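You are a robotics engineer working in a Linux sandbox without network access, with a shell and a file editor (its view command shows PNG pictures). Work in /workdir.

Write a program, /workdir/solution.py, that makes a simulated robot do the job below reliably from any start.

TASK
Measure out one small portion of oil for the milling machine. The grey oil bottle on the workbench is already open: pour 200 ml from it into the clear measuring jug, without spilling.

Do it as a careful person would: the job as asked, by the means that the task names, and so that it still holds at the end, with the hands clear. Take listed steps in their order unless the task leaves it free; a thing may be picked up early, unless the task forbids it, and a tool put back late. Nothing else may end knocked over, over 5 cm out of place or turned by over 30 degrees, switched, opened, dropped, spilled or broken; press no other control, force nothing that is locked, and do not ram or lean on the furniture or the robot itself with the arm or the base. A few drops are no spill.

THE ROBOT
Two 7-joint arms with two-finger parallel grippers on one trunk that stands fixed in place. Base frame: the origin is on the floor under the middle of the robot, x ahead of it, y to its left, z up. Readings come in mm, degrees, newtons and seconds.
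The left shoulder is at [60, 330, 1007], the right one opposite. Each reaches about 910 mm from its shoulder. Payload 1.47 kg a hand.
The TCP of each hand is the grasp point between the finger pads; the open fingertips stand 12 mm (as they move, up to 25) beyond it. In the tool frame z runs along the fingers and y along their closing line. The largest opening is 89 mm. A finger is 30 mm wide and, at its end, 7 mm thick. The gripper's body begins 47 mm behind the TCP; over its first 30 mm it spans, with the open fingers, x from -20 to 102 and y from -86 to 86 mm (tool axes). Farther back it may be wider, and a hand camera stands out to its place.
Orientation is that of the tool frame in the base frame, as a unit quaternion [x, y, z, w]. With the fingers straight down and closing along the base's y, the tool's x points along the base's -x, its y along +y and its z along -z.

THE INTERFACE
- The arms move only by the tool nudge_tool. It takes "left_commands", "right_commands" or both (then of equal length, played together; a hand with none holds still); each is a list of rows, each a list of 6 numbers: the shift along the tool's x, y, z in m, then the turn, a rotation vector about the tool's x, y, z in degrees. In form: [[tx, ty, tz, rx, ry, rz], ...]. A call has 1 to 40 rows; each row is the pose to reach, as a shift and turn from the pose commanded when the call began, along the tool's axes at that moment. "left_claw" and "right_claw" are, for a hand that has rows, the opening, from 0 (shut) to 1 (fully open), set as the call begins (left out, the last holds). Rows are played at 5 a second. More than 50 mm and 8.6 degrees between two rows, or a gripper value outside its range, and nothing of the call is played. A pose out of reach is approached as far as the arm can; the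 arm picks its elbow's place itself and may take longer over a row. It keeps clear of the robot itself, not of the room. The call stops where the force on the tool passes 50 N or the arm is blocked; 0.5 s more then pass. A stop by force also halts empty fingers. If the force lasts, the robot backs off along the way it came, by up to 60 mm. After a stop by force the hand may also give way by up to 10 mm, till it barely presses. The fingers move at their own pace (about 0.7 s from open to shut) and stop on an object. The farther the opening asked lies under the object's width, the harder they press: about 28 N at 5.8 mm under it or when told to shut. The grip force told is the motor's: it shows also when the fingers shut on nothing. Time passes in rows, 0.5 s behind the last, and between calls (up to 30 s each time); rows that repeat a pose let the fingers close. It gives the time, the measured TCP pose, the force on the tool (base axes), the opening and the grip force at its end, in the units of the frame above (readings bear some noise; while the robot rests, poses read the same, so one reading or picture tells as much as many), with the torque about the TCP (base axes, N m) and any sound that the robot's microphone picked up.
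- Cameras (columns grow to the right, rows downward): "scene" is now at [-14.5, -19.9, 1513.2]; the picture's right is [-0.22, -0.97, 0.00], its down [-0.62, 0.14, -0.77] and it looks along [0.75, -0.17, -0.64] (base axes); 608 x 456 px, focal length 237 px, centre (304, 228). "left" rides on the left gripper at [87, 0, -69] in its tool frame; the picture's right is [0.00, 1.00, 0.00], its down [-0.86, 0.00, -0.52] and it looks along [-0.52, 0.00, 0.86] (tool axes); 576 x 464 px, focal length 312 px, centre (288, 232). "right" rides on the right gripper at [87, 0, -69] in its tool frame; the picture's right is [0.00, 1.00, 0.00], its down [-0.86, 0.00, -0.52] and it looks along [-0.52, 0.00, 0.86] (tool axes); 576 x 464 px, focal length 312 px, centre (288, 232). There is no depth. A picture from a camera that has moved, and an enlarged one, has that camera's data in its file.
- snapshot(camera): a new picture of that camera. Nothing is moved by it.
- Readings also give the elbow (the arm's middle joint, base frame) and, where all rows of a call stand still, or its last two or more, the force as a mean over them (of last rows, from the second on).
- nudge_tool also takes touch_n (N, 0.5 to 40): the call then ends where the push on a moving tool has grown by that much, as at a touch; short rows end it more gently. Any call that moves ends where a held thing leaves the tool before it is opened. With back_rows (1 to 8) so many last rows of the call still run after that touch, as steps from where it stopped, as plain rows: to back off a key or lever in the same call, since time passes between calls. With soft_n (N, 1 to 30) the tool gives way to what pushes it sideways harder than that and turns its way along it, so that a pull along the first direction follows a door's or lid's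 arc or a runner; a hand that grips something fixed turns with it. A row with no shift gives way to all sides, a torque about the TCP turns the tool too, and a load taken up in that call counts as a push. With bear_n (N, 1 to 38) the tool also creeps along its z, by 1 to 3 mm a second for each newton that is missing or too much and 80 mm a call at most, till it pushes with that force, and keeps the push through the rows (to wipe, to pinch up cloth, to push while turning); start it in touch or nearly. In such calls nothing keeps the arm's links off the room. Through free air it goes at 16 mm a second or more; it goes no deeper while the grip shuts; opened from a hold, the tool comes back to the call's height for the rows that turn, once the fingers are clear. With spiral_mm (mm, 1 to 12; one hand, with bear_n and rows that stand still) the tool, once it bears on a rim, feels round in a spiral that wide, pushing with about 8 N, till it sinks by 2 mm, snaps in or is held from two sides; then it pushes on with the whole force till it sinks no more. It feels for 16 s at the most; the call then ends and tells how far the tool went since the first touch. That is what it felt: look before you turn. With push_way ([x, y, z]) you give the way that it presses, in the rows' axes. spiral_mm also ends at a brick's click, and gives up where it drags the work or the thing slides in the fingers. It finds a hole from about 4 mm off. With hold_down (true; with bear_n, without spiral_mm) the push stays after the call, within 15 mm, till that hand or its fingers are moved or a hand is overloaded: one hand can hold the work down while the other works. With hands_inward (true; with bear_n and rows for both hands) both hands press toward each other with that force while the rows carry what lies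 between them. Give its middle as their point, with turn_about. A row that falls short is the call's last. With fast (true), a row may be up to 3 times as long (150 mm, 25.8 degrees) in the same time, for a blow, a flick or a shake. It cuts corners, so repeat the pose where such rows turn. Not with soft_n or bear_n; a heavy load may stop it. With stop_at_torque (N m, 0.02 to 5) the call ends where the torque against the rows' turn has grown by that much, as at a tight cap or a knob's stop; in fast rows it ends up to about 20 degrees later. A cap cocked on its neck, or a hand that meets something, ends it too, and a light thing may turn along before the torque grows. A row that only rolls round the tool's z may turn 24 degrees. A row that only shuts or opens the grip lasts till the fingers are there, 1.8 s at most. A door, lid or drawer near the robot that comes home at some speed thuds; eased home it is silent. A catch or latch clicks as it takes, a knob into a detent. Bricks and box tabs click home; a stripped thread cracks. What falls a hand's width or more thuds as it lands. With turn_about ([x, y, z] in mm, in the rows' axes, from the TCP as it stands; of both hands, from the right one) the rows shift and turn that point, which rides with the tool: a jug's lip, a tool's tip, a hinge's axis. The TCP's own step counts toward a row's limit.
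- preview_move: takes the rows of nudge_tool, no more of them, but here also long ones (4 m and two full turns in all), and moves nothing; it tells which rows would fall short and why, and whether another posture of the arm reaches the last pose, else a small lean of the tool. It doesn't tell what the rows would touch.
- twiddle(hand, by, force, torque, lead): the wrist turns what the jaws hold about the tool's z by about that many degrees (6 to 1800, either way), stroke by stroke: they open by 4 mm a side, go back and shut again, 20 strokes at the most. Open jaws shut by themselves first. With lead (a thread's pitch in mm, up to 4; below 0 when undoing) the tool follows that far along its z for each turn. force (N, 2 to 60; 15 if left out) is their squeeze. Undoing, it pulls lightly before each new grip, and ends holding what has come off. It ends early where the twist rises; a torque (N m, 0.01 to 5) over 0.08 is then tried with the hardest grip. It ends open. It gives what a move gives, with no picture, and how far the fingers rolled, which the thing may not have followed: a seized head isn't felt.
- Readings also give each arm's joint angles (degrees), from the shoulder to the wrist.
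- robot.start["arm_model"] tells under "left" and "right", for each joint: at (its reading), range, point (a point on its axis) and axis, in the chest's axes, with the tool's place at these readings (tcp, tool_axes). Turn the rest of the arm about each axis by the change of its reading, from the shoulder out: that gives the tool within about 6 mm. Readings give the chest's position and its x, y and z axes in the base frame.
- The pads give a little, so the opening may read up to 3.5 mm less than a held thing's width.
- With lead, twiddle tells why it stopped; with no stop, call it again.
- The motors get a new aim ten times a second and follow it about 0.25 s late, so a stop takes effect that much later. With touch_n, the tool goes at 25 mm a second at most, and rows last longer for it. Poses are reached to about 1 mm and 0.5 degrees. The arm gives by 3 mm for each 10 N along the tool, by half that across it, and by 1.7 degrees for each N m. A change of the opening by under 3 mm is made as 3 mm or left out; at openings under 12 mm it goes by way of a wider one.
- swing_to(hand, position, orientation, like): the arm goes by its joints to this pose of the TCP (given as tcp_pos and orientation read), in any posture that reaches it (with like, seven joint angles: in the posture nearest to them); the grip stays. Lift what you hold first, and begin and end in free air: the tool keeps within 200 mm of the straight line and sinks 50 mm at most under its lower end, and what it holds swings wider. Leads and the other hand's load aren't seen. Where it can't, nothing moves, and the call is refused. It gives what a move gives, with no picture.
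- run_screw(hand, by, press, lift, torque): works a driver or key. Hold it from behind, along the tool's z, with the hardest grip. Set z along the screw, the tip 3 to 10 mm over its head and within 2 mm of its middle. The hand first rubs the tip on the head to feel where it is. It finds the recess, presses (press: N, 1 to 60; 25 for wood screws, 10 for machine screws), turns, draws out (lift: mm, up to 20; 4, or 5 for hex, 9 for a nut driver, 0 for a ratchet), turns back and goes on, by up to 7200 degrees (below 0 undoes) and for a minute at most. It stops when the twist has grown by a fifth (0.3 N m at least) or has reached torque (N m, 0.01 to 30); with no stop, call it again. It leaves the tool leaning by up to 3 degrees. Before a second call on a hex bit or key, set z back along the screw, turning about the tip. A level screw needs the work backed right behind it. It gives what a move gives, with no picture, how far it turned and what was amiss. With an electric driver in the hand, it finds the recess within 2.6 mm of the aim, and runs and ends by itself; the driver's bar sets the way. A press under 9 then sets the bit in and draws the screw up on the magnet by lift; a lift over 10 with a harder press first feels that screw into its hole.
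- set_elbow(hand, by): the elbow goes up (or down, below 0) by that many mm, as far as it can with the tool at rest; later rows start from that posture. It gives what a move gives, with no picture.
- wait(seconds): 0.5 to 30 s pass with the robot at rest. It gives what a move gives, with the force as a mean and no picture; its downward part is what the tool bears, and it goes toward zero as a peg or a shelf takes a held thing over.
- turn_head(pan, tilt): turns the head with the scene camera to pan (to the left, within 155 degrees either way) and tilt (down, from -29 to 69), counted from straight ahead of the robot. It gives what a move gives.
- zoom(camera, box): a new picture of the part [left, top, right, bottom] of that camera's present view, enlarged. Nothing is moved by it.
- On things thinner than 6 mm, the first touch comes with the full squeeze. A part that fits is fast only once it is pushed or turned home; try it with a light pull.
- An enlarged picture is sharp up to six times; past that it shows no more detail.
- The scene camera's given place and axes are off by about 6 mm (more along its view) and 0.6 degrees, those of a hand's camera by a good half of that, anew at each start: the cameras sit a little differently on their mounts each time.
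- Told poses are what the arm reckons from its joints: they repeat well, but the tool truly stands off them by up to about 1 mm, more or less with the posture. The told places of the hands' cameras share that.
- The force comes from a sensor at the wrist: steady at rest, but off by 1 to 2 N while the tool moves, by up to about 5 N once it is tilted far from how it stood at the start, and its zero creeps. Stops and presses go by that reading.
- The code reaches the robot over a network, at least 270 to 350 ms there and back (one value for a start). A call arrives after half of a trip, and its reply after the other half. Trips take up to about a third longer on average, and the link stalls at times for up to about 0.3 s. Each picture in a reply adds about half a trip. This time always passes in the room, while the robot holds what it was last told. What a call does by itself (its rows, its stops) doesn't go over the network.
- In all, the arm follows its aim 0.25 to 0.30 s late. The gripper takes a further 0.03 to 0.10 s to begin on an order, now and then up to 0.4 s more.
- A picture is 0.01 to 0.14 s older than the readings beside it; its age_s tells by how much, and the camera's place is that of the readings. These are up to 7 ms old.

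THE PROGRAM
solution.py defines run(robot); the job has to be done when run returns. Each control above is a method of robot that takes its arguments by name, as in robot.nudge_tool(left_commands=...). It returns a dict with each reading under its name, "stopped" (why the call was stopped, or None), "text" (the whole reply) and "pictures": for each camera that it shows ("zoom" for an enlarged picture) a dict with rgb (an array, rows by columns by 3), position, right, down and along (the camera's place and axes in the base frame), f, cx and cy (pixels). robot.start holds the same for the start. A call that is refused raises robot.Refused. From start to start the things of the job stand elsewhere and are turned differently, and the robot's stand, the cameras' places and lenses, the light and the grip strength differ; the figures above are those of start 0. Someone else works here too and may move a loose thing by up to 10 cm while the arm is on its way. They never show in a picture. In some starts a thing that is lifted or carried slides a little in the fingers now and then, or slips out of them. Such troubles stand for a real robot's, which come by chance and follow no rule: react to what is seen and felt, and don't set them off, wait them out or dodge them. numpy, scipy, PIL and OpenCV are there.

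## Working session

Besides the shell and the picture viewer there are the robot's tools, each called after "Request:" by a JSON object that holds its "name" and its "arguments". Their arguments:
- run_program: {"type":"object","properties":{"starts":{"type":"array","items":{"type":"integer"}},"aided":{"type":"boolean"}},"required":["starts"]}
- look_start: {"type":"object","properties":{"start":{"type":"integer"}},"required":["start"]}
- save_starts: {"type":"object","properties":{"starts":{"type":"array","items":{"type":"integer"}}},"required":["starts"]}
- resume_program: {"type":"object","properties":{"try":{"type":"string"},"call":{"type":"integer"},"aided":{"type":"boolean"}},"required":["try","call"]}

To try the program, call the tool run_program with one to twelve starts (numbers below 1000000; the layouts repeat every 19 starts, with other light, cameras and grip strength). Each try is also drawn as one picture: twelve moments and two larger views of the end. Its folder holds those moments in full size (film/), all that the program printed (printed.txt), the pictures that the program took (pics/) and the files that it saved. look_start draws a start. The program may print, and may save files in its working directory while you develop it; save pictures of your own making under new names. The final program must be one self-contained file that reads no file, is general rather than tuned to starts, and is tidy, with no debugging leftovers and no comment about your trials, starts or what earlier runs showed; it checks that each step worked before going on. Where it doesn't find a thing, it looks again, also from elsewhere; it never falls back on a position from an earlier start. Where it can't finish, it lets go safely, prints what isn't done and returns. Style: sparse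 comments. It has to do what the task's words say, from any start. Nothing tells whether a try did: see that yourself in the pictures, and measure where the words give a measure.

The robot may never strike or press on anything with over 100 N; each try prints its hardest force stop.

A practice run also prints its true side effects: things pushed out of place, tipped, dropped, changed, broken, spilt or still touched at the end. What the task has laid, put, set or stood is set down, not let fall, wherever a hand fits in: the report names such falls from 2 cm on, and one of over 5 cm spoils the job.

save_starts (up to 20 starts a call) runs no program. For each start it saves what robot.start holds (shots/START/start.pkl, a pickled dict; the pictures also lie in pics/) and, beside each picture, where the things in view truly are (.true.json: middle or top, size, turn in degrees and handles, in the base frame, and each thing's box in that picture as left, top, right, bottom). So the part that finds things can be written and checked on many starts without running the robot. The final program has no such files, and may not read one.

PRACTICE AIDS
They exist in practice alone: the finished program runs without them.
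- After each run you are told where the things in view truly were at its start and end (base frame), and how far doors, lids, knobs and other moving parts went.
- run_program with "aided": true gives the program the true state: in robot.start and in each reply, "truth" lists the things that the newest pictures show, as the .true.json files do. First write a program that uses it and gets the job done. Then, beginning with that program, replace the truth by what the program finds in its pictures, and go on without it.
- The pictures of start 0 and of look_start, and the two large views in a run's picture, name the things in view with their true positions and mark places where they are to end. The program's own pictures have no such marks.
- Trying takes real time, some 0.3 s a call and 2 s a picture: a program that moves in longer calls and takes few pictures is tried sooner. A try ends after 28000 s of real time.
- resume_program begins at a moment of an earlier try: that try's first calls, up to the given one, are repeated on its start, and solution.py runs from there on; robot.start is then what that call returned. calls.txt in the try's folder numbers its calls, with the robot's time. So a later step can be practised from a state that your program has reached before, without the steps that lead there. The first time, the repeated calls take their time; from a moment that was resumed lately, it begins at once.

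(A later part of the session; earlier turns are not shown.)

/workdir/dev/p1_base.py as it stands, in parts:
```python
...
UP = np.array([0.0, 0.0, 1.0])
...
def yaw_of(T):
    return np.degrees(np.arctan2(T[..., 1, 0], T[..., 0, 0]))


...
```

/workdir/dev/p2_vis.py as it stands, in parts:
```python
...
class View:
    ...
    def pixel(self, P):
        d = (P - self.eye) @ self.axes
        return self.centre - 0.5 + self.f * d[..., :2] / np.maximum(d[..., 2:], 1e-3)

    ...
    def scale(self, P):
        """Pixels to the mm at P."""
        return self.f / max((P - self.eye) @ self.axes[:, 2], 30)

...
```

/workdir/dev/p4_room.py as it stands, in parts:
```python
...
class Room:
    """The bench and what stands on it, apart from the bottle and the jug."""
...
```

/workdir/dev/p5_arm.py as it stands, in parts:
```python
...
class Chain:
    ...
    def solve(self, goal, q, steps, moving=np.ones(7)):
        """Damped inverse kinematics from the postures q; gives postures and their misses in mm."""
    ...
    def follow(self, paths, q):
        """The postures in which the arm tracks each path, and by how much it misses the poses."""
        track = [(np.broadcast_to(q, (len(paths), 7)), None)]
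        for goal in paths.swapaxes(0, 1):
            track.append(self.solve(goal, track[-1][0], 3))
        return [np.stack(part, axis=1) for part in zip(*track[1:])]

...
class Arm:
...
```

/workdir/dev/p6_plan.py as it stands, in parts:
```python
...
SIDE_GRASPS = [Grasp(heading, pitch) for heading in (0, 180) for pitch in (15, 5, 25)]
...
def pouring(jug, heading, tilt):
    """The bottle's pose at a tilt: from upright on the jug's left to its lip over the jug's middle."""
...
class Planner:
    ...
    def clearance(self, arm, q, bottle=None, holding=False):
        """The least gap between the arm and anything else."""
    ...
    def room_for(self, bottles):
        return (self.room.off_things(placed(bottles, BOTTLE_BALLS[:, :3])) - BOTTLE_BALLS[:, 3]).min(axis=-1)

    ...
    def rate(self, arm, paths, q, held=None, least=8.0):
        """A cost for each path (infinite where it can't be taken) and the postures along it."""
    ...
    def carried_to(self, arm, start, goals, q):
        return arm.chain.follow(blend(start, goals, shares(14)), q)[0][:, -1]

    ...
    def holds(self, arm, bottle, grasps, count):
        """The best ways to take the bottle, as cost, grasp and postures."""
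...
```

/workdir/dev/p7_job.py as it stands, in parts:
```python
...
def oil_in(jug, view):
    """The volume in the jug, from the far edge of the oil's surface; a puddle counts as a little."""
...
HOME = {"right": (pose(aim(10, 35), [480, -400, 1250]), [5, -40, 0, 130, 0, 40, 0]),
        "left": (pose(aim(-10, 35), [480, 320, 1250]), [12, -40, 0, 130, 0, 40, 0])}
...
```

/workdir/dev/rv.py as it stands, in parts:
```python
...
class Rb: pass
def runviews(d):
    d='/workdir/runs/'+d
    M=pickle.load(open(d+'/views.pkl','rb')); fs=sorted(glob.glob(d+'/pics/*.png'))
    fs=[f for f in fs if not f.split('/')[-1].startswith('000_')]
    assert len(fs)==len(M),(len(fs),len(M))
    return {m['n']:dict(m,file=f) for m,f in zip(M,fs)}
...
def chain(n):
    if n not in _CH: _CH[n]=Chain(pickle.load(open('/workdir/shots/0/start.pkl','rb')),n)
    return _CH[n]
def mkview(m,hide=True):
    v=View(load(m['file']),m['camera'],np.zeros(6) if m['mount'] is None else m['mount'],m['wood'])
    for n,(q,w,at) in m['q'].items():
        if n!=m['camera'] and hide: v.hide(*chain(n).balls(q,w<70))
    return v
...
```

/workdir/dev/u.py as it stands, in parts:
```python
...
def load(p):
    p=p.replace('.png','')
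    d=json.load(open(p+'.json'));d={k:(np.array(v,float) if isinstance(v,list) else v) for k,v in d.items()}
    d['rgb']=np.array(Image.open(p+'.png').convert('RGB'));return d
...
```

```bash
cd /workdir/dev; cat p2_vis.py p3_things.py; cat rv.py res.py
```

```text
# ---------------------------------------------------------------- pictures

FINGER_OUTLINE = np.array([[.37, .15], [.52, .15], [.72, .48], [.95, .66], [.95, .8], [0, .8], [0, .65],
                           [.48, .65], [.31, .36]])
GREY_AGAINST_WOOD = np.array([-0.35, -0.10])


def blur(image, sigma):
    return cv2.GaussianBlur(image, (0, 0), sigma)


def pick(image, uv):
    """Image values at the pixels uv, of any shape."""
    spots = np.clip(uv.reshape(-1, 2), -9, 9999).astype(np.float32)
    table = np.pad(spots, ((0, -len(spots) % 1024), (0, 0))).reshape(-1, 1024, 2)
    values = cv2.remap(image, table, None, cv2.INTER_LINEAR)
    return values.reshape((-1,) + image.shape[2:])[:len(spots)].reshape(uv.shape[:-1] + image.shape[2:])


class View:
    """A picture with its camera, corrected for how the camera sits on its mount."""

    def __init__(self, pic, camera, mount=(0,) * 6, wood=None):
        self.rgb, self.camera, self.wood = np.asarray(pic["rgb"]), camera, wood
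        self.f, self.centre = pic["f"], np.array([pic["cx"], pic["cy"]], float)
        axes = Rot.from_matrix(np.c_[pic["right"], pic["down"], pic["along"]]).as_matrix()
        self.told = pose(axes, pic["position"])
        self.seat(mount)
        self.free = np.full(self.rgb.shape[:2], 255, np.uint8)
        self.free[[0, 1, -2, -1]] = self.free[:, [0, 1, -2, -1]] = 0
        if camera != "scene":
            for side in (-1, 1):
                cv2.fillPoly(self.free, [(FINGER_OUTLINE * [side, 1] * self.f + self.centre).astype(np.int32)], 0)

    def seat(self, mount):
        T = self.told @ twist(mount)
        self.axes, self.eye = T[:3, :3], T[:3, 3]

    def pixel(self, P):
        d = (P - self.eye) @ self.axes
        return self.centre - 0.5 + self.f * d[..., :2] / np.maximum(d[..., 2:], 1e-3)

    def on_plane(self, uv, z):
        d = np.c_[(uv + 0.5 - self.centre) / self.f, np.ones(len(uv))] @ self.axes.T
        return self.eye + d * ((z - self.eye[2]) / d[:, 2:])

    def scale(self, P):
        """Pixels to the mm at P."""
        return self.f / max((P - self.eye) @ self.axes[:, 2], 30)

    def sample(self, image, P):
        return pick(image, self.pixel(P))

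    def sees(self, P):
        return self.sample(self.free, P) > 250

    def hide(self, centres, radii):
        for c, r in zip(centres, radii):
            if (c - self.eye) @ self.axes[:, 2] > 1.5 * r:
                u, v = self.pixel(c)
                cv2.circle(self.free, (int(u), int(v)), int(1.2 * r * self.scale(c)), 0, -1)

    @cached_property
    def log(self):
        return np.log(blur(self.rgb.astype(np.float32), 0.6) + 8)

    @cached_property
    def tint(self):
        r, g, b = np.moveaxis(blur(self.log, 0.5), 2, 0)
        return np.dstack([r - b, 2 * g - r - b])

    @cached_property
    def greyness(self):
        off, light = self.tint - self.wood, self.log.mean(axis=2)
        grey = 1.1 - np.linalg.norm(off - GREY_AGAINST_WOOD, axis=2) / 0.33
        wooden = np.linalg.norm(off, axis=2) < 0.06
        if self.camera != "scene" and wooden.any():
            # Seen at a slant, the bottle's walls are dark and mirror the wood.
            dark = (np.percentile(light[wooden], 60) - 0.2 - light) / 0.3
            sheen = 3 - np.linalg.norm((off + [0.17, 0.05]) / [0.09, 0.06], axis=2)
            grey = np.maximum(grey, np.minimum(dark, sheen))
        return np.clip(grey, 0, 1).astype(np.float32)

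    @cached_property
    def ink(self):
        """Thin red marks."""
        red = np.clip(128 + 150 * (self.log[..., 0] - self.log[..., 1]), 0, 255)
        return (red - cv2.medianBlur(red.astype(np.uint8), 21 if self.f > 1000 else 11)) / 150


def calibrate(views, level):
    """Bench height and camera mounts, from the bench's grain as seen in all the views."""
    step, half, reach = 1.5, 16, 22
    plane = grid(np.arange(350, 1150, step), np.arange(-750, 750, step), level)
    tops = [v.sample(v.log.mean(axis=2), plane) for v in views]
    tops = [np.clip(blur(top, 0.9) - blur(top, 5), -0.12, 0.12) for top in tops]
    seen = [ndimage.minimum_filter(v.sees(plane), 2 * half + 1) for v in views]
    matches, m = [], half + reach
    for i, j in zip(*np.triu_indices(len(views), 1)):
        found = []
        for r in range(m, plane.shape[0] - m, 30):
            for c in range(m, plane.shape[1] - m, 30):
                if not (seen[i][r, c] and seen[j][r, c]):
                    continue
                fit = cv2.matchTemplate(tops[j][r - m:r + m + 1, c - m:c + m + 1],
                                        tops[i][r - half:r + half + 1, c - half:c + half + 1], cv2.TM_CCOEFF_NORMED)
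                _, best, _, (x, y) = cv2.minMaxLoc(fit)
                if best < 0.55 or not (0 < x < 2 * reach and 0 < y < 2 * reach):
                    continue
                off = [y + peak(fit[y - 1:y + 2, x]) - reach, x + peak(fit[y, x - 1:x + 2]) - reach, 0]
                fit[max(y - 3, 0):y + 4, max(x - 3, 0):x + 4] = 0
                if fit.max() < best - 0.1:
                    found.append([plane[r, c], plane[r, c] + step * np.array(off)])
        if len(found) > 5:
            found = np.array(found)
            matches.append((views[i], views[i].pixel(found[:, 0]), views[j], views[j].pixel(found[:, 1])))
    if not matches:
        raise Setback("the bench isn't seen")
    cameras = ("scene", "left", "right")
    spread = np.array([[5, 5, 8, .5, .5, .5], [2.5] * 3 + [.3] * 3, [2.5] * 3 + [.3] * 3]).ravel()

    def misfit(x, softness):
        for v in views:
            v.seat(x[1:].reshape(3, 6)[cameras.index(v.camera)])
        e = np.concatenate([(a.on_plane(ua, x[0]) - b.on_plane(ub, x[0]))[:, :2] for a, ua, b, ub in matches])
        e = e / np.sqrt(1 + (e ** 2).sum(axis=1, keepdims=True) / softness ** 2)
        off = x[0] - level
        return np.r_[e.ravel() / 6, x[1:] / spread, off / np.sqrt(1 + (off / 8) ** 2)]

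    x = np.r_[level, np.zeros(18)]
    for softness in (12, 3):
        x = least_squares(misfit, x, args=(softness,), x_scale=np.r_[3, spread], max_nfev=25).x
    return x[0], dict(zip(cameras, x[1:].reshape(3, 6)))


def wood_tint(view, level):
    plane = grid(np.arange(600, 1000, 10), np.arange(-500, 150, 10), level)
    return np.median(view.sample(view.tint, plane)[view.sees(plane)], axis=0)


def stereo(a, b, level):
    """Points seen from two places a short level step apart."""
    step, base = 1.6, np.linalg.norm(b.eye - a.eye)
    ex = unit(b.eye - a.eye)
    ey = unit(np.cross(-UP, ex))
    gx, gy = np.meshgrid(np.arange(-400, 1100, step), np.arange(-760, 760, step))
    rays = gx[..., None] * ex + gy[..., None] * ey + (a.eye[2] - level) * np.cross(ex, ey)
    (A, in_a), (B, in_b) = [(v.sample(v.rgb, a.eye + rays), v.sees(a.eye + rays)) for v in (a, b)]
    B = np.clip(B * (A[in_a & in_b].mean() / B[in_a & in_b].mean()), 0, 255).astype(np.uint8)
    matcher = cv2.StereoSGBM_create(-24, 112, 5, P1=400, P2=3200, disp12MaxDiff=1, preFilterCap=31,
                                    uniquenessRatio=8, speckleWindowSize=150, speckleRange=1,
                                    mode=cv2.STEREO_SGBM_MODE_SGBM_3WAY)
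    shift = matcher.compute(A, B) / 16.0
    rows, cols = np.indices(shift.shape)
    ok = (shift > -23) & in_a & in_b[rows, np.clip(np.round(cols - shift).astype(int), 0, shift.shape[1] - 1)]
    shift = shift[ok] - np.median(shift[ok & (np.abs(shift) < 3)])
    return a.eye + rays[ok] * (base / (base + shift * step))[:, None]


# ---------------------------------------------------------------- the bottle: x along its width, z up from its foot

def loft(rings):
    t = np.linspace(0, 2 * np.pi, 48, endpoint=False)
    c, s = np.cos(t), np.sin(t)
    return np.concatenate([np.c_[a * np.sign(c) * np.abs(c) ** (2 / e), b * np.sign(s) * np.abs(s) ** (2 / e), z + 0 * t]
                           for z, a, b, e in rings])


# Height, half width, half thickness and squareness.
BOTTLE_RINGS = np.array([[0, 54, 25, 4.3], [6, 57.5, 27.5, 4.3], [148, 58, 28, 4.3], [160, 52, 26, 3.5],
                         [170, 41, 24.5, 2.6], [180, 31, 22.5, 2.5], [190, 18.5, 19, 2], [195, 16.5, 16.5, 2],
                         [210, 16, 16, 2]])
BOTTLE_PARTS = loft(BOTTLE_RINGS[:7]), loft(BOTTLE_RINGS[6:])
BOTTLE_CORE = np.array([[x, 0, z] for x in (-38, 0, 38) for z in range(20, 150, 25)] + [[0, 0, 165], [0, 0, 185]], float)
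LIP = np.array([0.0, -16, 210])


def outline(view, T, step):
    """Points of the bottle on its silhouette, and the outward normals in the picture."""
    hulls, points, normals = [], [], []
    for part in BOTTLE_PARTS:
        uv = view.pixel(placed(T, part))
        i = cv2.convexHull(uv.astype(np.float32), returnPoints=False)[:, 0]
        side = np.roll(uv[i], -1, axis=0) - uv[i]
        hulls.append((part[i], uv[i], unit(np.c_[side[:, 1], -side[:, 0]] + 1e-9)))
    for (X, _, normal), (_, corners, outward) in zip(hulls, hulls[::-1]):
        X = np.r_[X, X[:1]]
        along = np.r_[0, np.cumsum(np.linalg.norm(np.diff(X, axis=0), axis=1))]
        s = np.arange(0, along[-1], step)
        P = np.stack([np.interp(s, along, X[:, k]) for k in range(3)], axis=1)
        open_air = ((view.pixel(placed(T, P))[:, None] - corners) * outward).sum(axis=2).max(axis=1) > 0.5
        points.append(P[open_air])
        normals.append(normal[np.searchsorted(along, s, "right") - 1][open_air])
    return np.concatenate(points), np.concatenate(normals)


def fit_bottle(views, T, spread, reaches=(9, 5, 3)):
    """Moves the bottle's pose onto its edges; gives it with the share of the outline that was found."""
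    x, free = np.zeros(6), np.flatnonzero(spread)
    for reach in reaches:
        found, looked = [], 0
        for v in views:
            now = T @ twist(x)
            X, n = outline(v, now, 5)
            scale = v.scale(now[:3, 3] + 110 * now[:3, 2])
            t = np.arange(-reach * scale - 3.5, reach * scale + 3.6, 0.25)
            line = v.pixel(placed(now, X))[:, None] + t[:, None] * n[:, None]
            total = np.cumsum(pick(v.greyness, line), axis=1)
            drop = (2 * total[:, 14:-14] - total[:, :-28] - total[:, 28:]) / 14
            seen = pick(v.free, line).min(axis=1) > 250
            ok = seen & (drop.max(axis=1) > 0.3)
            found.append((v, X[ok], n[ok], line[np.arange(len(X)), drop.argmax(axis=1) + 14][ok], scale))
            looked += seen.sum()

        def misses(y):
            x[free] = y
            return np.concatenate([((edge - v.pixel(placed(T @ twist(x), X))) * n).sum(axis=1) / scale
                                   for v, X, n, edge, scale in found])

        def misfit(y):
            e = misses(y)
            return np.r_[e / np.sqrt(1 + (3 * e / reach) ** 2) / 3, y / np.array(spread)[free]]

        hits = np.abs(misses(least_squares(misfit, x[free], max_nfev=12).x)) < 2.5
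    return T @ twist(x), hits.sum() / max(looked, 60)


def bottle_score(views, T, shifts, band):
    """How well the outline parts grey from not grey, for each shift of the pose."""
    total, count = 0, 0
    for v in views:
        X, n = outline(v, T, 12)
        uv = v.pixel(placed(T, X) + shifts[:, None])
        across = band * v.scale(T[:3, 3] + 110 * T[:3, 2]) * n
        seen = (pick(v.free, uv - across) > 250) & (pick(v.free, uv + across) > 250)
        total = total + ((pick(v.greyness, uv - across) - pick(v.greyness, uv + across)) * seen).sum(axis=1)
        count = count + seen.sum(axis=1)
    return total / (count + 20)


def find_bottle(views, level, near=None):
    """The pose of the bottle standing on the bench, or None."""
    if near is None:
        feet = grid(np.arange(400, 1050, 8), np.arange(-650, 650, 8), level)
    else:
        feet = grid(np.arange(-140, 141, 8), np.arange(-140, 141, 8), 0) + [near[0, 3], near[1, 3], level]
    probes = [(s, z, 0.6, 1) for s in (-18, 18) for z in range(15, 170, 30)] + [(0, 185, 0.6, 1), (0, 203, 0.6, 1)]
    probes += [(s, z, 0.4, -0.6) for s in (-75, 75) for z in range(15, 220, 40)]
    score = 0
    for v in views:
        side = unit(np.cross(feet - v.eye, UP))
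        for s, z, middle, weight in probes:
            P = feet + s * side + z * UP
            score = score + weight * (v.sample(v.greyness, P) - middle) * v.sees(P)
    shifts = grid(np.arange(-36, 37, 6), np.arange(-36, 37, 6), 0).reshape(-1, 3)
    guesses = []
    for i in summits(score, 3, 5):
        for yaw in range(0, 180, 12):
            scores = bottle_score(views, standing(feet[i], yaw), shifts, 5)
            guesses.append((scores.max(), standing(feet[i] + shifts[scores.argmax()], yaw)))
    guesses.sort(key=lambda g: -g[0])
    T, share = max((fit_bottle(views, T, (30, 30, 0, 0, 0, 30)) for _, T in guesses[:3]), key=lambda f: f[1])
    return T if share > 0.4 and filled_with_grey(views, T) else None


def filled_with_grey(views, T):
    core = placed(T, BOTTLE_CORE)
    values = np.concatenate([v.sample(v.greyness, core)[v.sees(core)] for v in views])
    return len(values) > 5 and values.mean() > 0.55


def edge_strength(view, bottles, band):
    """How much of the outline and the mouth's rim lies on edges in the picture, for each of some similar poses."""
    T = bottles[len(bottles) // 2]
    X, n = outline(view, T, 5)
    rim = 15.5 * flat(np.arange(0, 360, 10)) + LIP[2] * UP
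    around = view.pixel(placed(T, np.roll(rim, 1, axis=0))) - view.pixel(placed(T, np.roll(rim, -1, axis=0)))
    X, n = np.r_[X[X[:, 2] < 208], rim], np.r_[n[X[:, 2] < 208], unit(around[:, ::-1] * [1, -1])]
    uv, across = view.pixel(placed(bottles, X)), band * view.scale(T[:3, 3] + 160 * T[:3, 2]) * n
    step = np.abs(pick(view.log, uv + across) - pick(view.log, uv - across)).max(axis=2)
    seen = pick(view.free, uv) > 250
    return (np.minimum(step / 0.2, 1) * seen).sum(axis=1) / (seen.sum(axis=1) + 15)


# ---------------------------------------------------------------- the jug: its scale faces -x, its spout +y

JUG_HEIGHT = 143.0
MARK_HEIGHTS = np.array([3.3, 19.6, 35.3, 50.5, 65.2, 79.4, 93.1, 106.3, 119.1])
MARK_ML = 125.0 * np.arange(9)


def jug_wall(angle, z, inset=0.0):
    angle, z = np.broadcast_arrays(angle, z)
    return (51 + 0.056 * z - inset)[..., None] * flat(angle) + z[..., None] * UP


def printed_scale(step):
    """Points on the jug's wall around its scale, and how much ink each has."""
    angle, z = np.meshgrid(np.arange(150, 208, step), np.arange(10, 130, step))
    ink = np.zeros(z.shape, np.float32)

    def stroke(first, last, height, thick):
        return (np.clip((np.minimum(angle - first, last - angle)) / step + 0.5, 0, 1)
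                * np.clip((thick / 2 - np.abs(z - height)) / step + 0.5, 0, 1))

    for k, height in enumerate(MARK_HEIGHTS[1:]):
        ink += stroke(157.6, 175.4 if k % 2 else 167.7, height, 1.1)
        if k % 2:
            ink += 0.55 * (stroke(177.8, 201, height, 4.8) if k == 7 else stroke(177.8, 191, height, 6))
    return jug_wall(angle, z), ink


def scale_score(view, jugs):
    """How much redder the marks are than the wall between them, for many poses of the jug."""
    heights = MARK_HEIGHTS[1:]
    angle = np.r_[[163] * 8, [171] * 4, [181] * 4, [188] * 4]
    z = np.r_[heights, np.tile(heights[1::2], 3)]
    ink = np.clip(blur(view.ink, 1.0 * view.scale(jugs[len(jugs) // 2, :3, 3])), 0, 0.08)
    on, below, above = [view.sample(ink, placed(jugs, jug_wall(angle, z + dz))) for dz in (0, -7, 7)]
    return (on - np.maximum(below, above)).mean(axis=1)


def jugs_around(spots, yaw):
    """Poses of jugs whose numbers stand over these spots."""
    return standing(spots.reshape(-1, 3) + 54 * flat(yaw), yaw)


def jug_guesses(view, level, count):
    spots = grid(np.arange(400, 1000, 3), np.arange(-600, 600, 4), level + 3)
    score = np.max([scale_score(view, jugs_around(spots, yaw)) for yaw in (-30, 0, 30)], axis=0)
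    return [standing(spots[i] + [54, 0, 0], 0) for i in summits(score.reshape(spots.shape[:2]), count, 25)]


def fit_jug(view, T, level):
    """Moves the jug's pose onto its printed scale; gives it with how well they agree."""
    def lean(x):
        return shifted(T @ twist(np.r_[0, 0, 0, x[3:]]), x[:3])

    def agreement(x, sigma):
        seen = view.sample(view.ink, placed(lean(x), wall))
        seen = blur(np.clip(seen, -0.1, 0.5).astype(np.float32), sigma)
        drawn = blur(ink, np.hypot(sigma, 1))
        return [unit((a - blur(a, 8)).ravel() + 1e-9) for a in (seen, drawn)]

    def misfit(x, sigma):
        seen, drawn = agreement(x, sigma)
        J = lean(x)
        return np.r_[40 * (seen - drawn), (J[2, 3] - level - 3) / 1.5, J[:2, 2] / 0.03]

    wall, ink = printed_scale(0.7)
    x = np.zeros(6)
    for sigma in (3, 1):
        x = least_squares(misfit, x, args=(sigma,), max_nfev=10,
                          jac=lambda x, s: np.transpose([(misfit(x + e, s) - misfit(x - e, s)) / 0.4
                                                         for e in 0.2 * np.eye(6)])).x
    return lean(x), float(np.dot(*agreement(x, 1)))


def find_jug(view, level, near):
    """The pose of the jug from an enlarged picture, or None."""
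    spots = grid(np.arange(-150, 151, 2.5), np.arange(-150, 151, 3), 0) + [near[0, 3] - 54, near[1, 3], level + 3]
    jugs = np.concatenate([jugs_around(spots, yaw) for yaw in range(-60, 61, 15)])
    T, match = fit_jug(view, jugs[scale_score(view, jugs).argmax()], level)
    return T if match > 0.5 else None
import glob,pickle,sys,re
from u import *
for _f in ('p1_base','p2_vis','p3_things','p4_room','p5_arm','p6_plan','p7_job'): exec(compile(open(f'/workdir/dev/{_f}.py').read(),_f,'exec'))
class Rb: pass
def runviews(d):
    d='/workdir/runs/'+d
    M=pickle.load(open(d+'/views.pkl','rb')); fs=sorted(glob.glob(d+'/pics/*.png'))
    fs=[f for f in fs if not f.split('/')[-1].startswith('000_')]
    assert len(fs)==len(M),(len(fs),len(M))
    return {m['n']:dict(m,file=f) for m,f in zip(M,fs)}
_CH={}
def chain(n):
    if n not in _CH: _CH[n]=Chain(pickle.load(open('/workdir/shots/0/start.pkl','rb')),n)
    return _CH[n]
def mkview(m,hide=True):
    v=View(load(m['file']),m['camera'],np.zeros(6) if m['mount'] is None else m['mount'],m['wood'])
    for n,(q,w,at) in m['q'].items():
        if n!=m['camera'] and hide: v.hide(*chain(n).balls(q,w<70))
    return v
def drawb(v,T,im=None,col=(0,255,0)):
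    im=v.rgb.copy() if im is None else im
    X,n=outline(v,T,4)
    for u in v.pixel(placed(T,X)): cv2.circle(im,(int(np.clip(u[0],-99,999)),int(np.clip(u[1],-99,999))),1,col,-1)
    return im
def shade(v): return (v.rgb*np.where(v.free>0,1,0.6)[...,None]).astype(np.uint8)


# ---- resume helper (development)
import pickle as _pk2
def resumed(robot, folder, n, holding=None):
    """A Job as it stood at picture number n of an earlier try."""
    d = "/workdir/runs/" + folder
    start = dict(_pk2.load(open("/workdir/shots/0/start.pkl", "rb")))
    start.update({k: v for k, v in robot.start.items()})
    class R:
        def __getattr__(s, k): return getattr(robot, k)
    r = R(); r.start = start
    job = Job(r)
    M = _pk2.load(open(d + "/views.pkl", "rb"))
    m = [x for x in M if x["n"] <= n][-1]
    for x in M:
        if x["mount"] is not None: job.eyes.mounts[x["camera"]], job.eyes.wood[x["camera"]] = x["mount"], x["wood"]
    job.eyes.mounts.setdefault("right", np.zeros(6))
    room, bottle = _pk2.load(open(d + "/room0.pkl", "rb"))
    job.room = Room.__new__(Room); job.room.__dict__.update(room)
    if m["jug"] is not None: job.room.jug = m["jug"]
    job.bottle = job.origin = bottle if m["bottle"] is None else m["bottle"]
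    job.plan = Planner(job.arms, job.room, job.eyes.snap("scene").eye)
    if holding:
        g = [g for g in SIDE_GRASPS + NECK_GRASPS if np.allclose(g.tool, m["grasp"])][0]
        job.hold = Hold(job.arms[holding], g); job.hold.held = m["held"]
        B = job.arms[holding].at @ m["held"] @ np.linalg.inv(g.facing)
        job.tilt = np.degrees(np.arccos(B[2, 2])); job.spout = (job.room.jug, round(yaw_of(B) / 10) * 10)
    return job
```

```bash
cd /workdir/runs; for s in 3 11 20 27 28 29 30 31 32 33 34 35; do echo "== $s"; cat 033_start$s/printed.txt | cut -c1-150 | sort | uniq -c | head -8; grep -E "^(final)" 033_start$s/log.txt | cut -c1-150; done; ls 033_start33
```

```text
== 3
      1 Done: about 199 ml of oil are in the jug.
      3 Setback: the bottle can't be held for pouring.
      1 Setback: the bottle didn't come up.
      1 Setback: the bottle has slipped in the fingers.
final 200.6
== 11
      1 Done: about 200 ml of oil are in the jug.
      2 Setback: the bottle has slipped in the fingers.
final 201.48
== 20
      1 Done: about 201 ml of oil are in the jug.
final 201.58
== 27
      1 Done: about 201 ml of oil are in the jug.
final 201.0
== 28
      1 Done: about 200 ml of oil are in the jug.
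final 198.34
== 29
      1 Done: about 199 ml of oil are in the jug.
final 199.27
== 30
      1 Done: about 199 ml of oil are in the jug.
      1 Setback: the jug has been moved.
final 199.3
== 31
      1 Done: about 213 ml of oil are in the jug.
      1 Setback: the bottle can't be held for pouring.
final 224.69
== 32
      1 Done: about 198 ml of oil are in the jug.
      8 Setback: the bottle can't be held for pouring.
final 196.72
== 33
      1 Not done: only about 0 ml of oil are in the jug.
      1 Not done: the bottle may not be back in its place.
     10 Setback: the bottle can't be held for pouring.
final 0.0
== 34
      1 Done: about 199 ml of oil are in the jug.
final 198.43
== 35
      1 Done: about 198 ml of oil are in the jug.
      2 Setback: the bottle can't be held for pouring.
      1 Setback: the bottle has slipped in the fingers.
      1 Setback: the jug can't be reached with this hold.
      1 Setback: the right arm was held up (stopped in row 5 (right hand): the held thing left the tool; the commanded pose is now the measured one).
      1 Setback: the right arm was held up (stopped in row 7 (right hand): the held thing left the tool; the commanded pose is now the measured one).
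final 198.5
calls.txt
film
film.png
log.txt
pics
printed.txt
room0.pkl
room1.pkl
room2.pkl
room3.pkl
room4.pkl
room5.pkl
room6.pkl
room7.pkl
room8.pkl
room9.pkl
solution.py
views.pkl
```

```bash
cd /workdir/runs; grep -E "^(survey|pouring_hold|transfer|taken|landing|setback)" 033_start33/log.txt | cut -c1-170 | head -40; echo; grep -E "^(dose|  left|final|setback)|nudge_tool left|wait" 033_start31/log.txt | cut -c1-150 | awk '/^dose/{f=1} f' | head -70
```

```text
survey 5.07 880.7 600.0 550.0 [738.0 -16.7 880.7 y47.6 t0.0] [796.6 171.6 884.3 y0.3 t1.8]
pouring_hold False 0.05
transfer right True [705.0 -40.0 880.7 y5.0 t0.0] 1.7
taken right neck 330
landing [705.0 -40.0 880.7 y5.0 t0.0] asked [705.0 -40.0 880.7 y5.0 t0.0] 0.02
pouring_hold False 0.41
setback the bottle can't be held for pouring
survey 5.37 880.7 600.0 550.0 [707.0 -41.3 880.7 y5.4 t0.0] [796.8 171.8 884.4 y0.9 t1.9]
pouring_hold False 0.4
transfer left False [705.0 -40.0 880.7 y5.0 t0.0] 2.16
taken left side 0
landing [705.0 -40.0 880.7 y5.0 t0.0] asked [705.0 -40.0 880.7 y5.0 t0.0] 0.02
pouring_hold False 0.42
setback the bottle can't be held for pouring
survey 5.57 880.64 600.0 550.0 [708.0 -40.6 880.6 y4.2 t0.0] [795.7 170.8 885.5 y0.3 t1.7]
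pouring_hold False 0.43
transfer left False [705.0 -40.0 880.6 y5.0 t0.0] 2.16
taken left side 0
landing [705.0 -40.0 880.6 y5.0 t0.0] asked [705.0 -40.0 880.6 y5.0 t0.0] 0.02
pouring_hold False 0.37
setback the bottle can't be held for pouring
survey 4.58 880.65 590.0 550.0 [706.7 -39.5 880.6 y4.3 t0.0] [796.6 171.7 884.1 y0.5 t1.9]
pouring_hold False 0.34
transfer left False [695.0 -40.0 880.6 y5.0 t0.0] 1.8
taken left side 0
landing [695.0 -40.0 880.6 y5.0 t0.0] asked [695.0 -40.0 880.6 y5.0 t0.0] 0.02
pouring_hold False 0.42
setback the bottle can't be held for pouring
survey 4.91 880.65 600.0 550.0 [697.8 -40.8 880.6 y4.0 t0.0] [797.8 171.7 883.7 y0.4 t1.9]
pouring_hold False 0.35
transfer left False [705.0 -40.0 880.6 y5.0 t0.0] 1.83
taken left side 0
landing [705.0 -40.0 880.6 y5.0 t0.0] asked [705.0 -40.0 880.6 y5.0 t0.0] 0.02
pouring_hold False 0.37
setback the bottle can't be held for pouring
survey 5.17 880.55 600.0 550.0 [707.7 -40.0 880.5 y4.0 t0.0] [796.6 171.7 884.8 y0.5 t1.9]
pouring_hold False 0.39
transfer right False [675.0 20.0 880.5 y-15.0 t0.0] 2.04
taken right side 0
landing [675.0 20.0 880.5 y-15.0 t0.0] asked [675.0 20.0 880.5 y-15.0 t0.0] 0.03

dose 148.7 71.85 None 0.0 0.5
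  #104 nudge_tool left 1 150.4 [ 674.1  247.3 1078.5] [ 80  39 -67 130  38 -40 -64] F [ 0.  -0.4 -7.7] M [-0.09, 0.2, 0.06] 57.3  
dose 150.4 73.79 None 0.0 0.5
  #106 nudge_tool left 1 151.9 [ 674.4  248.8 1077.4] [ 80  40 -67 130  38 -40 -64] F [ 0.  -0.5 -7.5] M [-0.09, 0.22, 0.07] 57.3  
dose 151.9 75.37 None 0.0 0.5
  #108 nudge_tool left 1 153.5 [ 674.6  248.7 1076.6] [ 79  41 -67 130  38 -40 -64] F [ 0.1 -0.5 -7.6] M [-0.09, 0.2, 0.08] 57.3  
dose 153.5 76.59 None 0.0 0.5
  #110 nudge_tool left 1 154.9 [ 673.5  248.4 1076.9] [ 80  41 -68 130  38 -41 -65] F [-0.1 -0.2 -7.6] M [-0.08, 0.2, 0.03] 57.3  
dose 154.9 77.58 None 0.0 0.5
  #112 nudge_tool left 1 156.5 [ 673.9  248.7 1076.8] [ 80  42 -68 130  38 -40 -65] F [ 0.  -0.3 -7.7] M [-0.07, 0.19, 0.03] 57.3  
dose 156.5 78.57 None 0.0 0.5
  #114 nudge_tool left 1 158.9 [ 673.8  248.  1077.9] [ 80  42 -68 130  38 -41 -66] F [ 0.  -0.7 -7.6] M [-0.07, 0.21, 0.06] 57.3  
dose 158.9 79.37 None 3.02 0.5
  #116 nudge_tool left 3 160.9 [ 674.4  248.8 1077.2] [ 80  45 -69 130  37 -41 -68] F [-0.1 -0.2 -7.5] M [-0.02, 0.18, 0.03] 57.3  
dose 160.9 85.91 662.08 41.86 0.55
  left 4.3
dose 160.9 85.91 662.08 65.32 0.55
  left 4.55
dose 160.9 85.91 662.08 87.81 0.55
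  left 4.71
dose 160.9 85.91 662.08 103.88 0.55
  left 4.72
dose 160.9 85.91 662.08 115.09 0.55
  left 4.73
  #122 nudge_tool left 1 165.2 [ 673.7  248.4 1076.5] [ 80  46 -69 130  37 -42 -69] F [ 0.1 -0.3 -6.1] M [-0.01, 0.14, 0.04] 57.3  
dose 165.2 86.79 662.08 183.22 0.55
  left 1.24
  #124 nudge_tool left 4 167.3 [ 673.4  241.9 1089.8] [ 81  34 -67 129  41 -37 -60] F [-0.1 -0.3 -5.3] M [-0.14, 0.17, 0.02] 57.3  
dose 171.1 62.79 662.08 213.37 0.55
  #127 nudge_tool left 5 173.7 [ 673.9  224.2 1110.2] [ 84  26 -67 126  46 -32 -56] F [ 0.2 -0.2 -5.7] M [-0.11, 0.14, 0.03] 57.3  
  #130 nudge_tool left 12 178.6 [672.9 281.3 998.8] [ 40  22 -37 137   3 -49  12] F [ 0.1 -0.4 -5.3] M [0.01, 0.16, 0.05] 57.3  
  #133 nudge_tool left 11 183.8 [ 542.3  213.1 1040.9] [ 32  -2 -39 153 -47 -53  20] F [ 0.1 -0.1 -5.9] M [0.05, 0.11, 0.0] 57.3  
  #137 nudge_tool left 11 189.4 [ 534.8   51.7 1032.5] [ 36  13 -29 137 -56 -59  31] F [ 0.2 -0.4 -5.6] M [0.1, 0.07, 0.01] 57.3  
  #142 nudge_tool left 11 196.4 [571.2 -50.4 991.1] [ 43  29 -25 122 -44 -57  32] F [ 0.1 -0.3 -5.5] M [0.14, 0.09, -0.01] 57.3  
  #146 nudge_tool left 32 204.0 [571.3 -50.2 970. ] [ 43  32 -24 122 -41 -60  29] F [ 0.3 -0.7 -3.7] M [0.13, 0.05, 0.0] 57.3 stopped in row 21 (left 
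  #147 nudge_tool left 5 206.2 [571.3 -50.2 969.9] [ 43  33 -24 122 -41 -60  29] F [ 0.1 -0.5  0. ] M [0.01, 0.0, 0.02] 88.3  
  #148 nudge_tool left 4 208.1 [510.   37.4 998.3] [ 40  17 -30 141 -50 -65  24] F [ 0.3 -0.5 -0.1] M [-0.01, -0.01, -0.01] 88.8  
  #149 nudge_tool left 5 209.9 [ 510.7   37.2 1128.4] [ 38  -2 -29 131 -72 -46  49] F [ 0.3 -0.4 -0.1] M [-0.01, 0.0, -0.02] 88.3  
  #156 nudge_tool left 4 220.6 [514.   37.5 998.3] [  23   -6    1  140  128   40 -144] F [ 0.2 -0.4 -0.2] M [-0.01, 0.0, 0.0] 88.8  
  #159 nudge_tool left 2 223.0 [541.7  -7.5 983.6] [  25    4    4  131  135   37 -148] F [ 0.2 -0.3  0.2] M [0.02, 0.02, -0.01] 88.8  
  #162 nudge_tool left 4 225.7 [572.3 -51.1 969.3] [  28   13    5  121  139   34 -152] F [ 0.3 -0.2 -0.1] M [-0.01, 0.0, -0.02] 88.8  
  #166 nudge_tool left 5 230.7 [571.9 -50.9 969.4] [  28   13    5  121  139   34 -152] F [-0.4 -0.6 -0.1] M [0.03, -0.05, 0.01] 57.3  
  #167 nudge_tool left 5 232.6 [571.9 -50.6 991.8] [  28   11    5  120  137   32 -148] F [ 0.2 -0.3 -5.8] M [0.09, 0.07, -0.01] 57.3  
  #171 nudge_tool left 6 238.8 [532.8 -35.  991.1] [  23    7    4  127  116   46 -138] F [ 0.4 -0.3 -5.9] M [0.11, 0.05, -0.05] 57.3  
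  #175 nudge_tool left 32 246.2 [533.  -35.  969.3] [  23    9    4  128  118   47 -142] F [ 0.5 -0.6 -3.9] M [0.06, -0.03, -0.02] 57.3 stopped in row
  #176 nudge_tool left 5 248.5 [533.  -35.  969.2] [  23    9    4  128  118   47 -142] F [ 0.1 -0.4 -0.1] M [-0.01, -0.01, 0.0] 88.8  
  #177 nudge_tool left 4 250.2 [494.6  64.9 997.7] [  16   -7   -2  142  105   54 -136] F [ 0.4  0.1 -0.6] M [-0.04, -0.01, -0.03] 88.8  
  #178 nudge_tool left 5 252.1 [ 494.6   64.1 1128.7] [  16  -19   -1  135   91   51 -111] F [ 0.4 -0.4 -0.2] M [-0.02, -0.01, -0.04] 88.8  
final 224.69
```

```bash
cd /workdir/dev; cat > z1.py <<'E'
from rv import *
np.set_printoptions(precision=0, suppress=True, linewidth=200)
def planner(d,n):
    room,bottle=pickle.load(open(f'/workdir/runs/{d}/room{n}.pkl','rb'))
    R=Rb(); R.start=pickle.load(open('/workdir/shots/0/start.pkl','rb'))
    arms={k:Arm(R,k) for k in HOME}
    for k,a in arms.items():
        T,like=HOME[k]; a.q=a.chain.solve(T,np.array([like],float),30)[0][0]; a.T=a.at=T
    r=Room.__new__(Room); r.__dict__.update(room)
    return Planner(arms,r,np.array([-14.5,-19.9,1513.2])),bottle
if __name__=='__main__':
  for d,n in (('033_start33',0),('033_start33',3),('033_start32',2),('033_start3',1)):
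    p,b=planner(d,n); arm=p.arms['left']
    print(d,n,b[:3,3],yaw_of(b),p.room.jug[:3,3])
    for cost,g,post in p.holds(arm,b,SIDE_GRASPS,8)[:3]:
        held=np.linalg.inv(g.tool)@g.facing
        headings=np.arange(-60,11,10); jug=p.room.jug
        paths=np.array([[pouring(jug,h,t) for t in range(0,106,7)] for h in headings])@np.linalg.inv(held)
        q=p.carried_to(arm,b@g.tool,paths[:,0],post[-1])
        po,miss=arm.chain.follow(paths,q)
        c,_=p.rate(arm,paths,q,held,least=0)
        print(' grasp',round(cost),g.heading,'cost',c); print('   miss',miss.max(axis=1),'clear',p.clearance(arm,po,holding=True).min(axis=1),'room',p.room_for(paths@held).min(axis=1), p.room_for(paths@held).argmin(axis=1))
E
python z1.py
```

```text
033_start33 0 [738. -17. 881.] 47.55843656391026 [797. 172. 884.]
033_start33 3 [707. -39. 881.] 4.260995256645133 [797. 172. 884.]
 grasp 68 0 cost [inf inf inf inf inf inf inf inf]
   miss [142.  97. 191.  25.  40.  37.  16.   0.] clear [-38. -28. -27.  25.  20.  28.  28.  28.] room [ -9. -11. -11. -11.  -8.  -9. -11.  -9.] [0 0 0 0 0 0 0 0]
 grasp 71 0 cost [inf inf inf inf inf inf inf inf]
   miss [144.  98. 191.  25.  40.  20.   5.   0.] clear [-38. -28. -27.  25.  20.  28.  28.  28.] room [ -9. -11. -11. -11.  -8.  -9. -11.  -9.] [0 0 0 0 0 0 0 0]
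 grasp 76 0 cost [inf inf inf inf inf inf inf inf]
   miss [141.  97. 191.  25.  40.  38.  15.   6.] clear [-41. -28. -27.  25.  20.  28.  28.  28.] room [ -9. -11. -11. -11.  -8.  -9. -11.  -9.] [0 0 0 0 0 0 0 0]
033_start32 2 [ 693. -128.  880.] 145.33873955974994 [797. 123. 882.]
 grasp 41 180 cost [inf inf inf inf inf inf inf inf]
   miss [133.  98.  49.  29.   0.   0.   0.   0.] clear [-58. -30.   4.   4.   3.   2.   1.  -2.] room [-21. -20. -27. -25. -28. -16. -16. -16.] [0 0 0 0 0 0 0 0]
 grasp 51 180 cost [inf inf inf inf inf inf inf inf]
   miss [1277.    0.    1.    0.    0.    0.    0.    0.] clear [-175.    4.    0.   -3.    3.    2.    1.   -2.] room [-21. -20. -27. -25. -28. -16. -16. -16.] [0 0 0 0 0 0 0 0]
 grasp 55 180 cost [inf inf inf inf inf inf inf inf]
   miss [131.  96.  43.   0.   0.   0.   0.   0.] clear [-56. -28.  12.   9.   3.   2.   1.  -2.] room [-21. -20. -27. -25. -28. -16. -16. -16.] [0 0 0 0 0 0 0 0]
033_start3 1 [724.  23. 880.] 123.9935561692688 [797. 272. 885.]
 grasp 118 180 cost [inf inf inf inf inf inf inf inf]
   miss [ 319. 1204.  173.  129.   76.   33.   21.   27.] clear [-121. -300.   18.   18.   21.   30.   29.   29.] room [-1. -1. -0. -1.  8.  6. 16. 18.] [0 0 0 0 0 0 0 0]
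 grasp 123 180 cost [ inf  inf  inf  inf  inf  inf 863. 826.]
   miss [817. 912. 176. 108.  41.   6.   1.   1.] clear [-241. -248.    9.   12.   18.   27.   26.   26.] room [-1. -1. -0. -1.  8.  6. 16. 18.] [0 0 0 0 0 0 0 0]
 grasp 125 180 cost [ inf  inf  inf  inf  inf  inf 929.  inf]
   miss [ 330. 1647.   65.   52.   30.   10.    2.    4.] clear [ -26. -406.   25.   17.   20.   30.   29.   29.] room [-1. -1. -0. -1.  8.  6. 16. 18.] [0 0 0 0 0 0 0 0]
```

```bash
cd /workdir/dev; cat > z2.py <<'E'
from rv import *
V=runviews('033_start31')
ks=[k for k in sorted(V) if (k>=115 and k<=126) or k==max(V)]
ims=[]
for k in ks:
    m=V[k]; v=mkview(m); jug=m['jug']
    ml=oil_in(jug,v)
    im=v.rgb.copy()
    c=v.pixel(jug[:3,3]+45*UP).astype(int); s=v.scale(jug[:3,3])
    h=int(85*s)
    im=cv2.resize(np.ascontiguousarray(im[max(c[1]-h,0):c[1]+h,max(c[0]-h,0):c[0]+h]),(400,400),interpolation=cv2.INTER_CUBIC)
    cv2.putText(im,f'{k} {ml:.0f}',(5,20),0,0.7,(255,0,0),2)
    ims.append(im)
print(ks)
rows=[np.hstack((ims+[np.zeros_like(ims[0])]*4)[i:i+4]) for i in range(0,len(ims),4)]
from PIL import Image
Image.fromarray(np.vstack(rows)).save('/tmp/z2.png')
E
python z2.py
```

```text
[115, 117, 118, 119, 120, 121, 123, 126, 182]
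```

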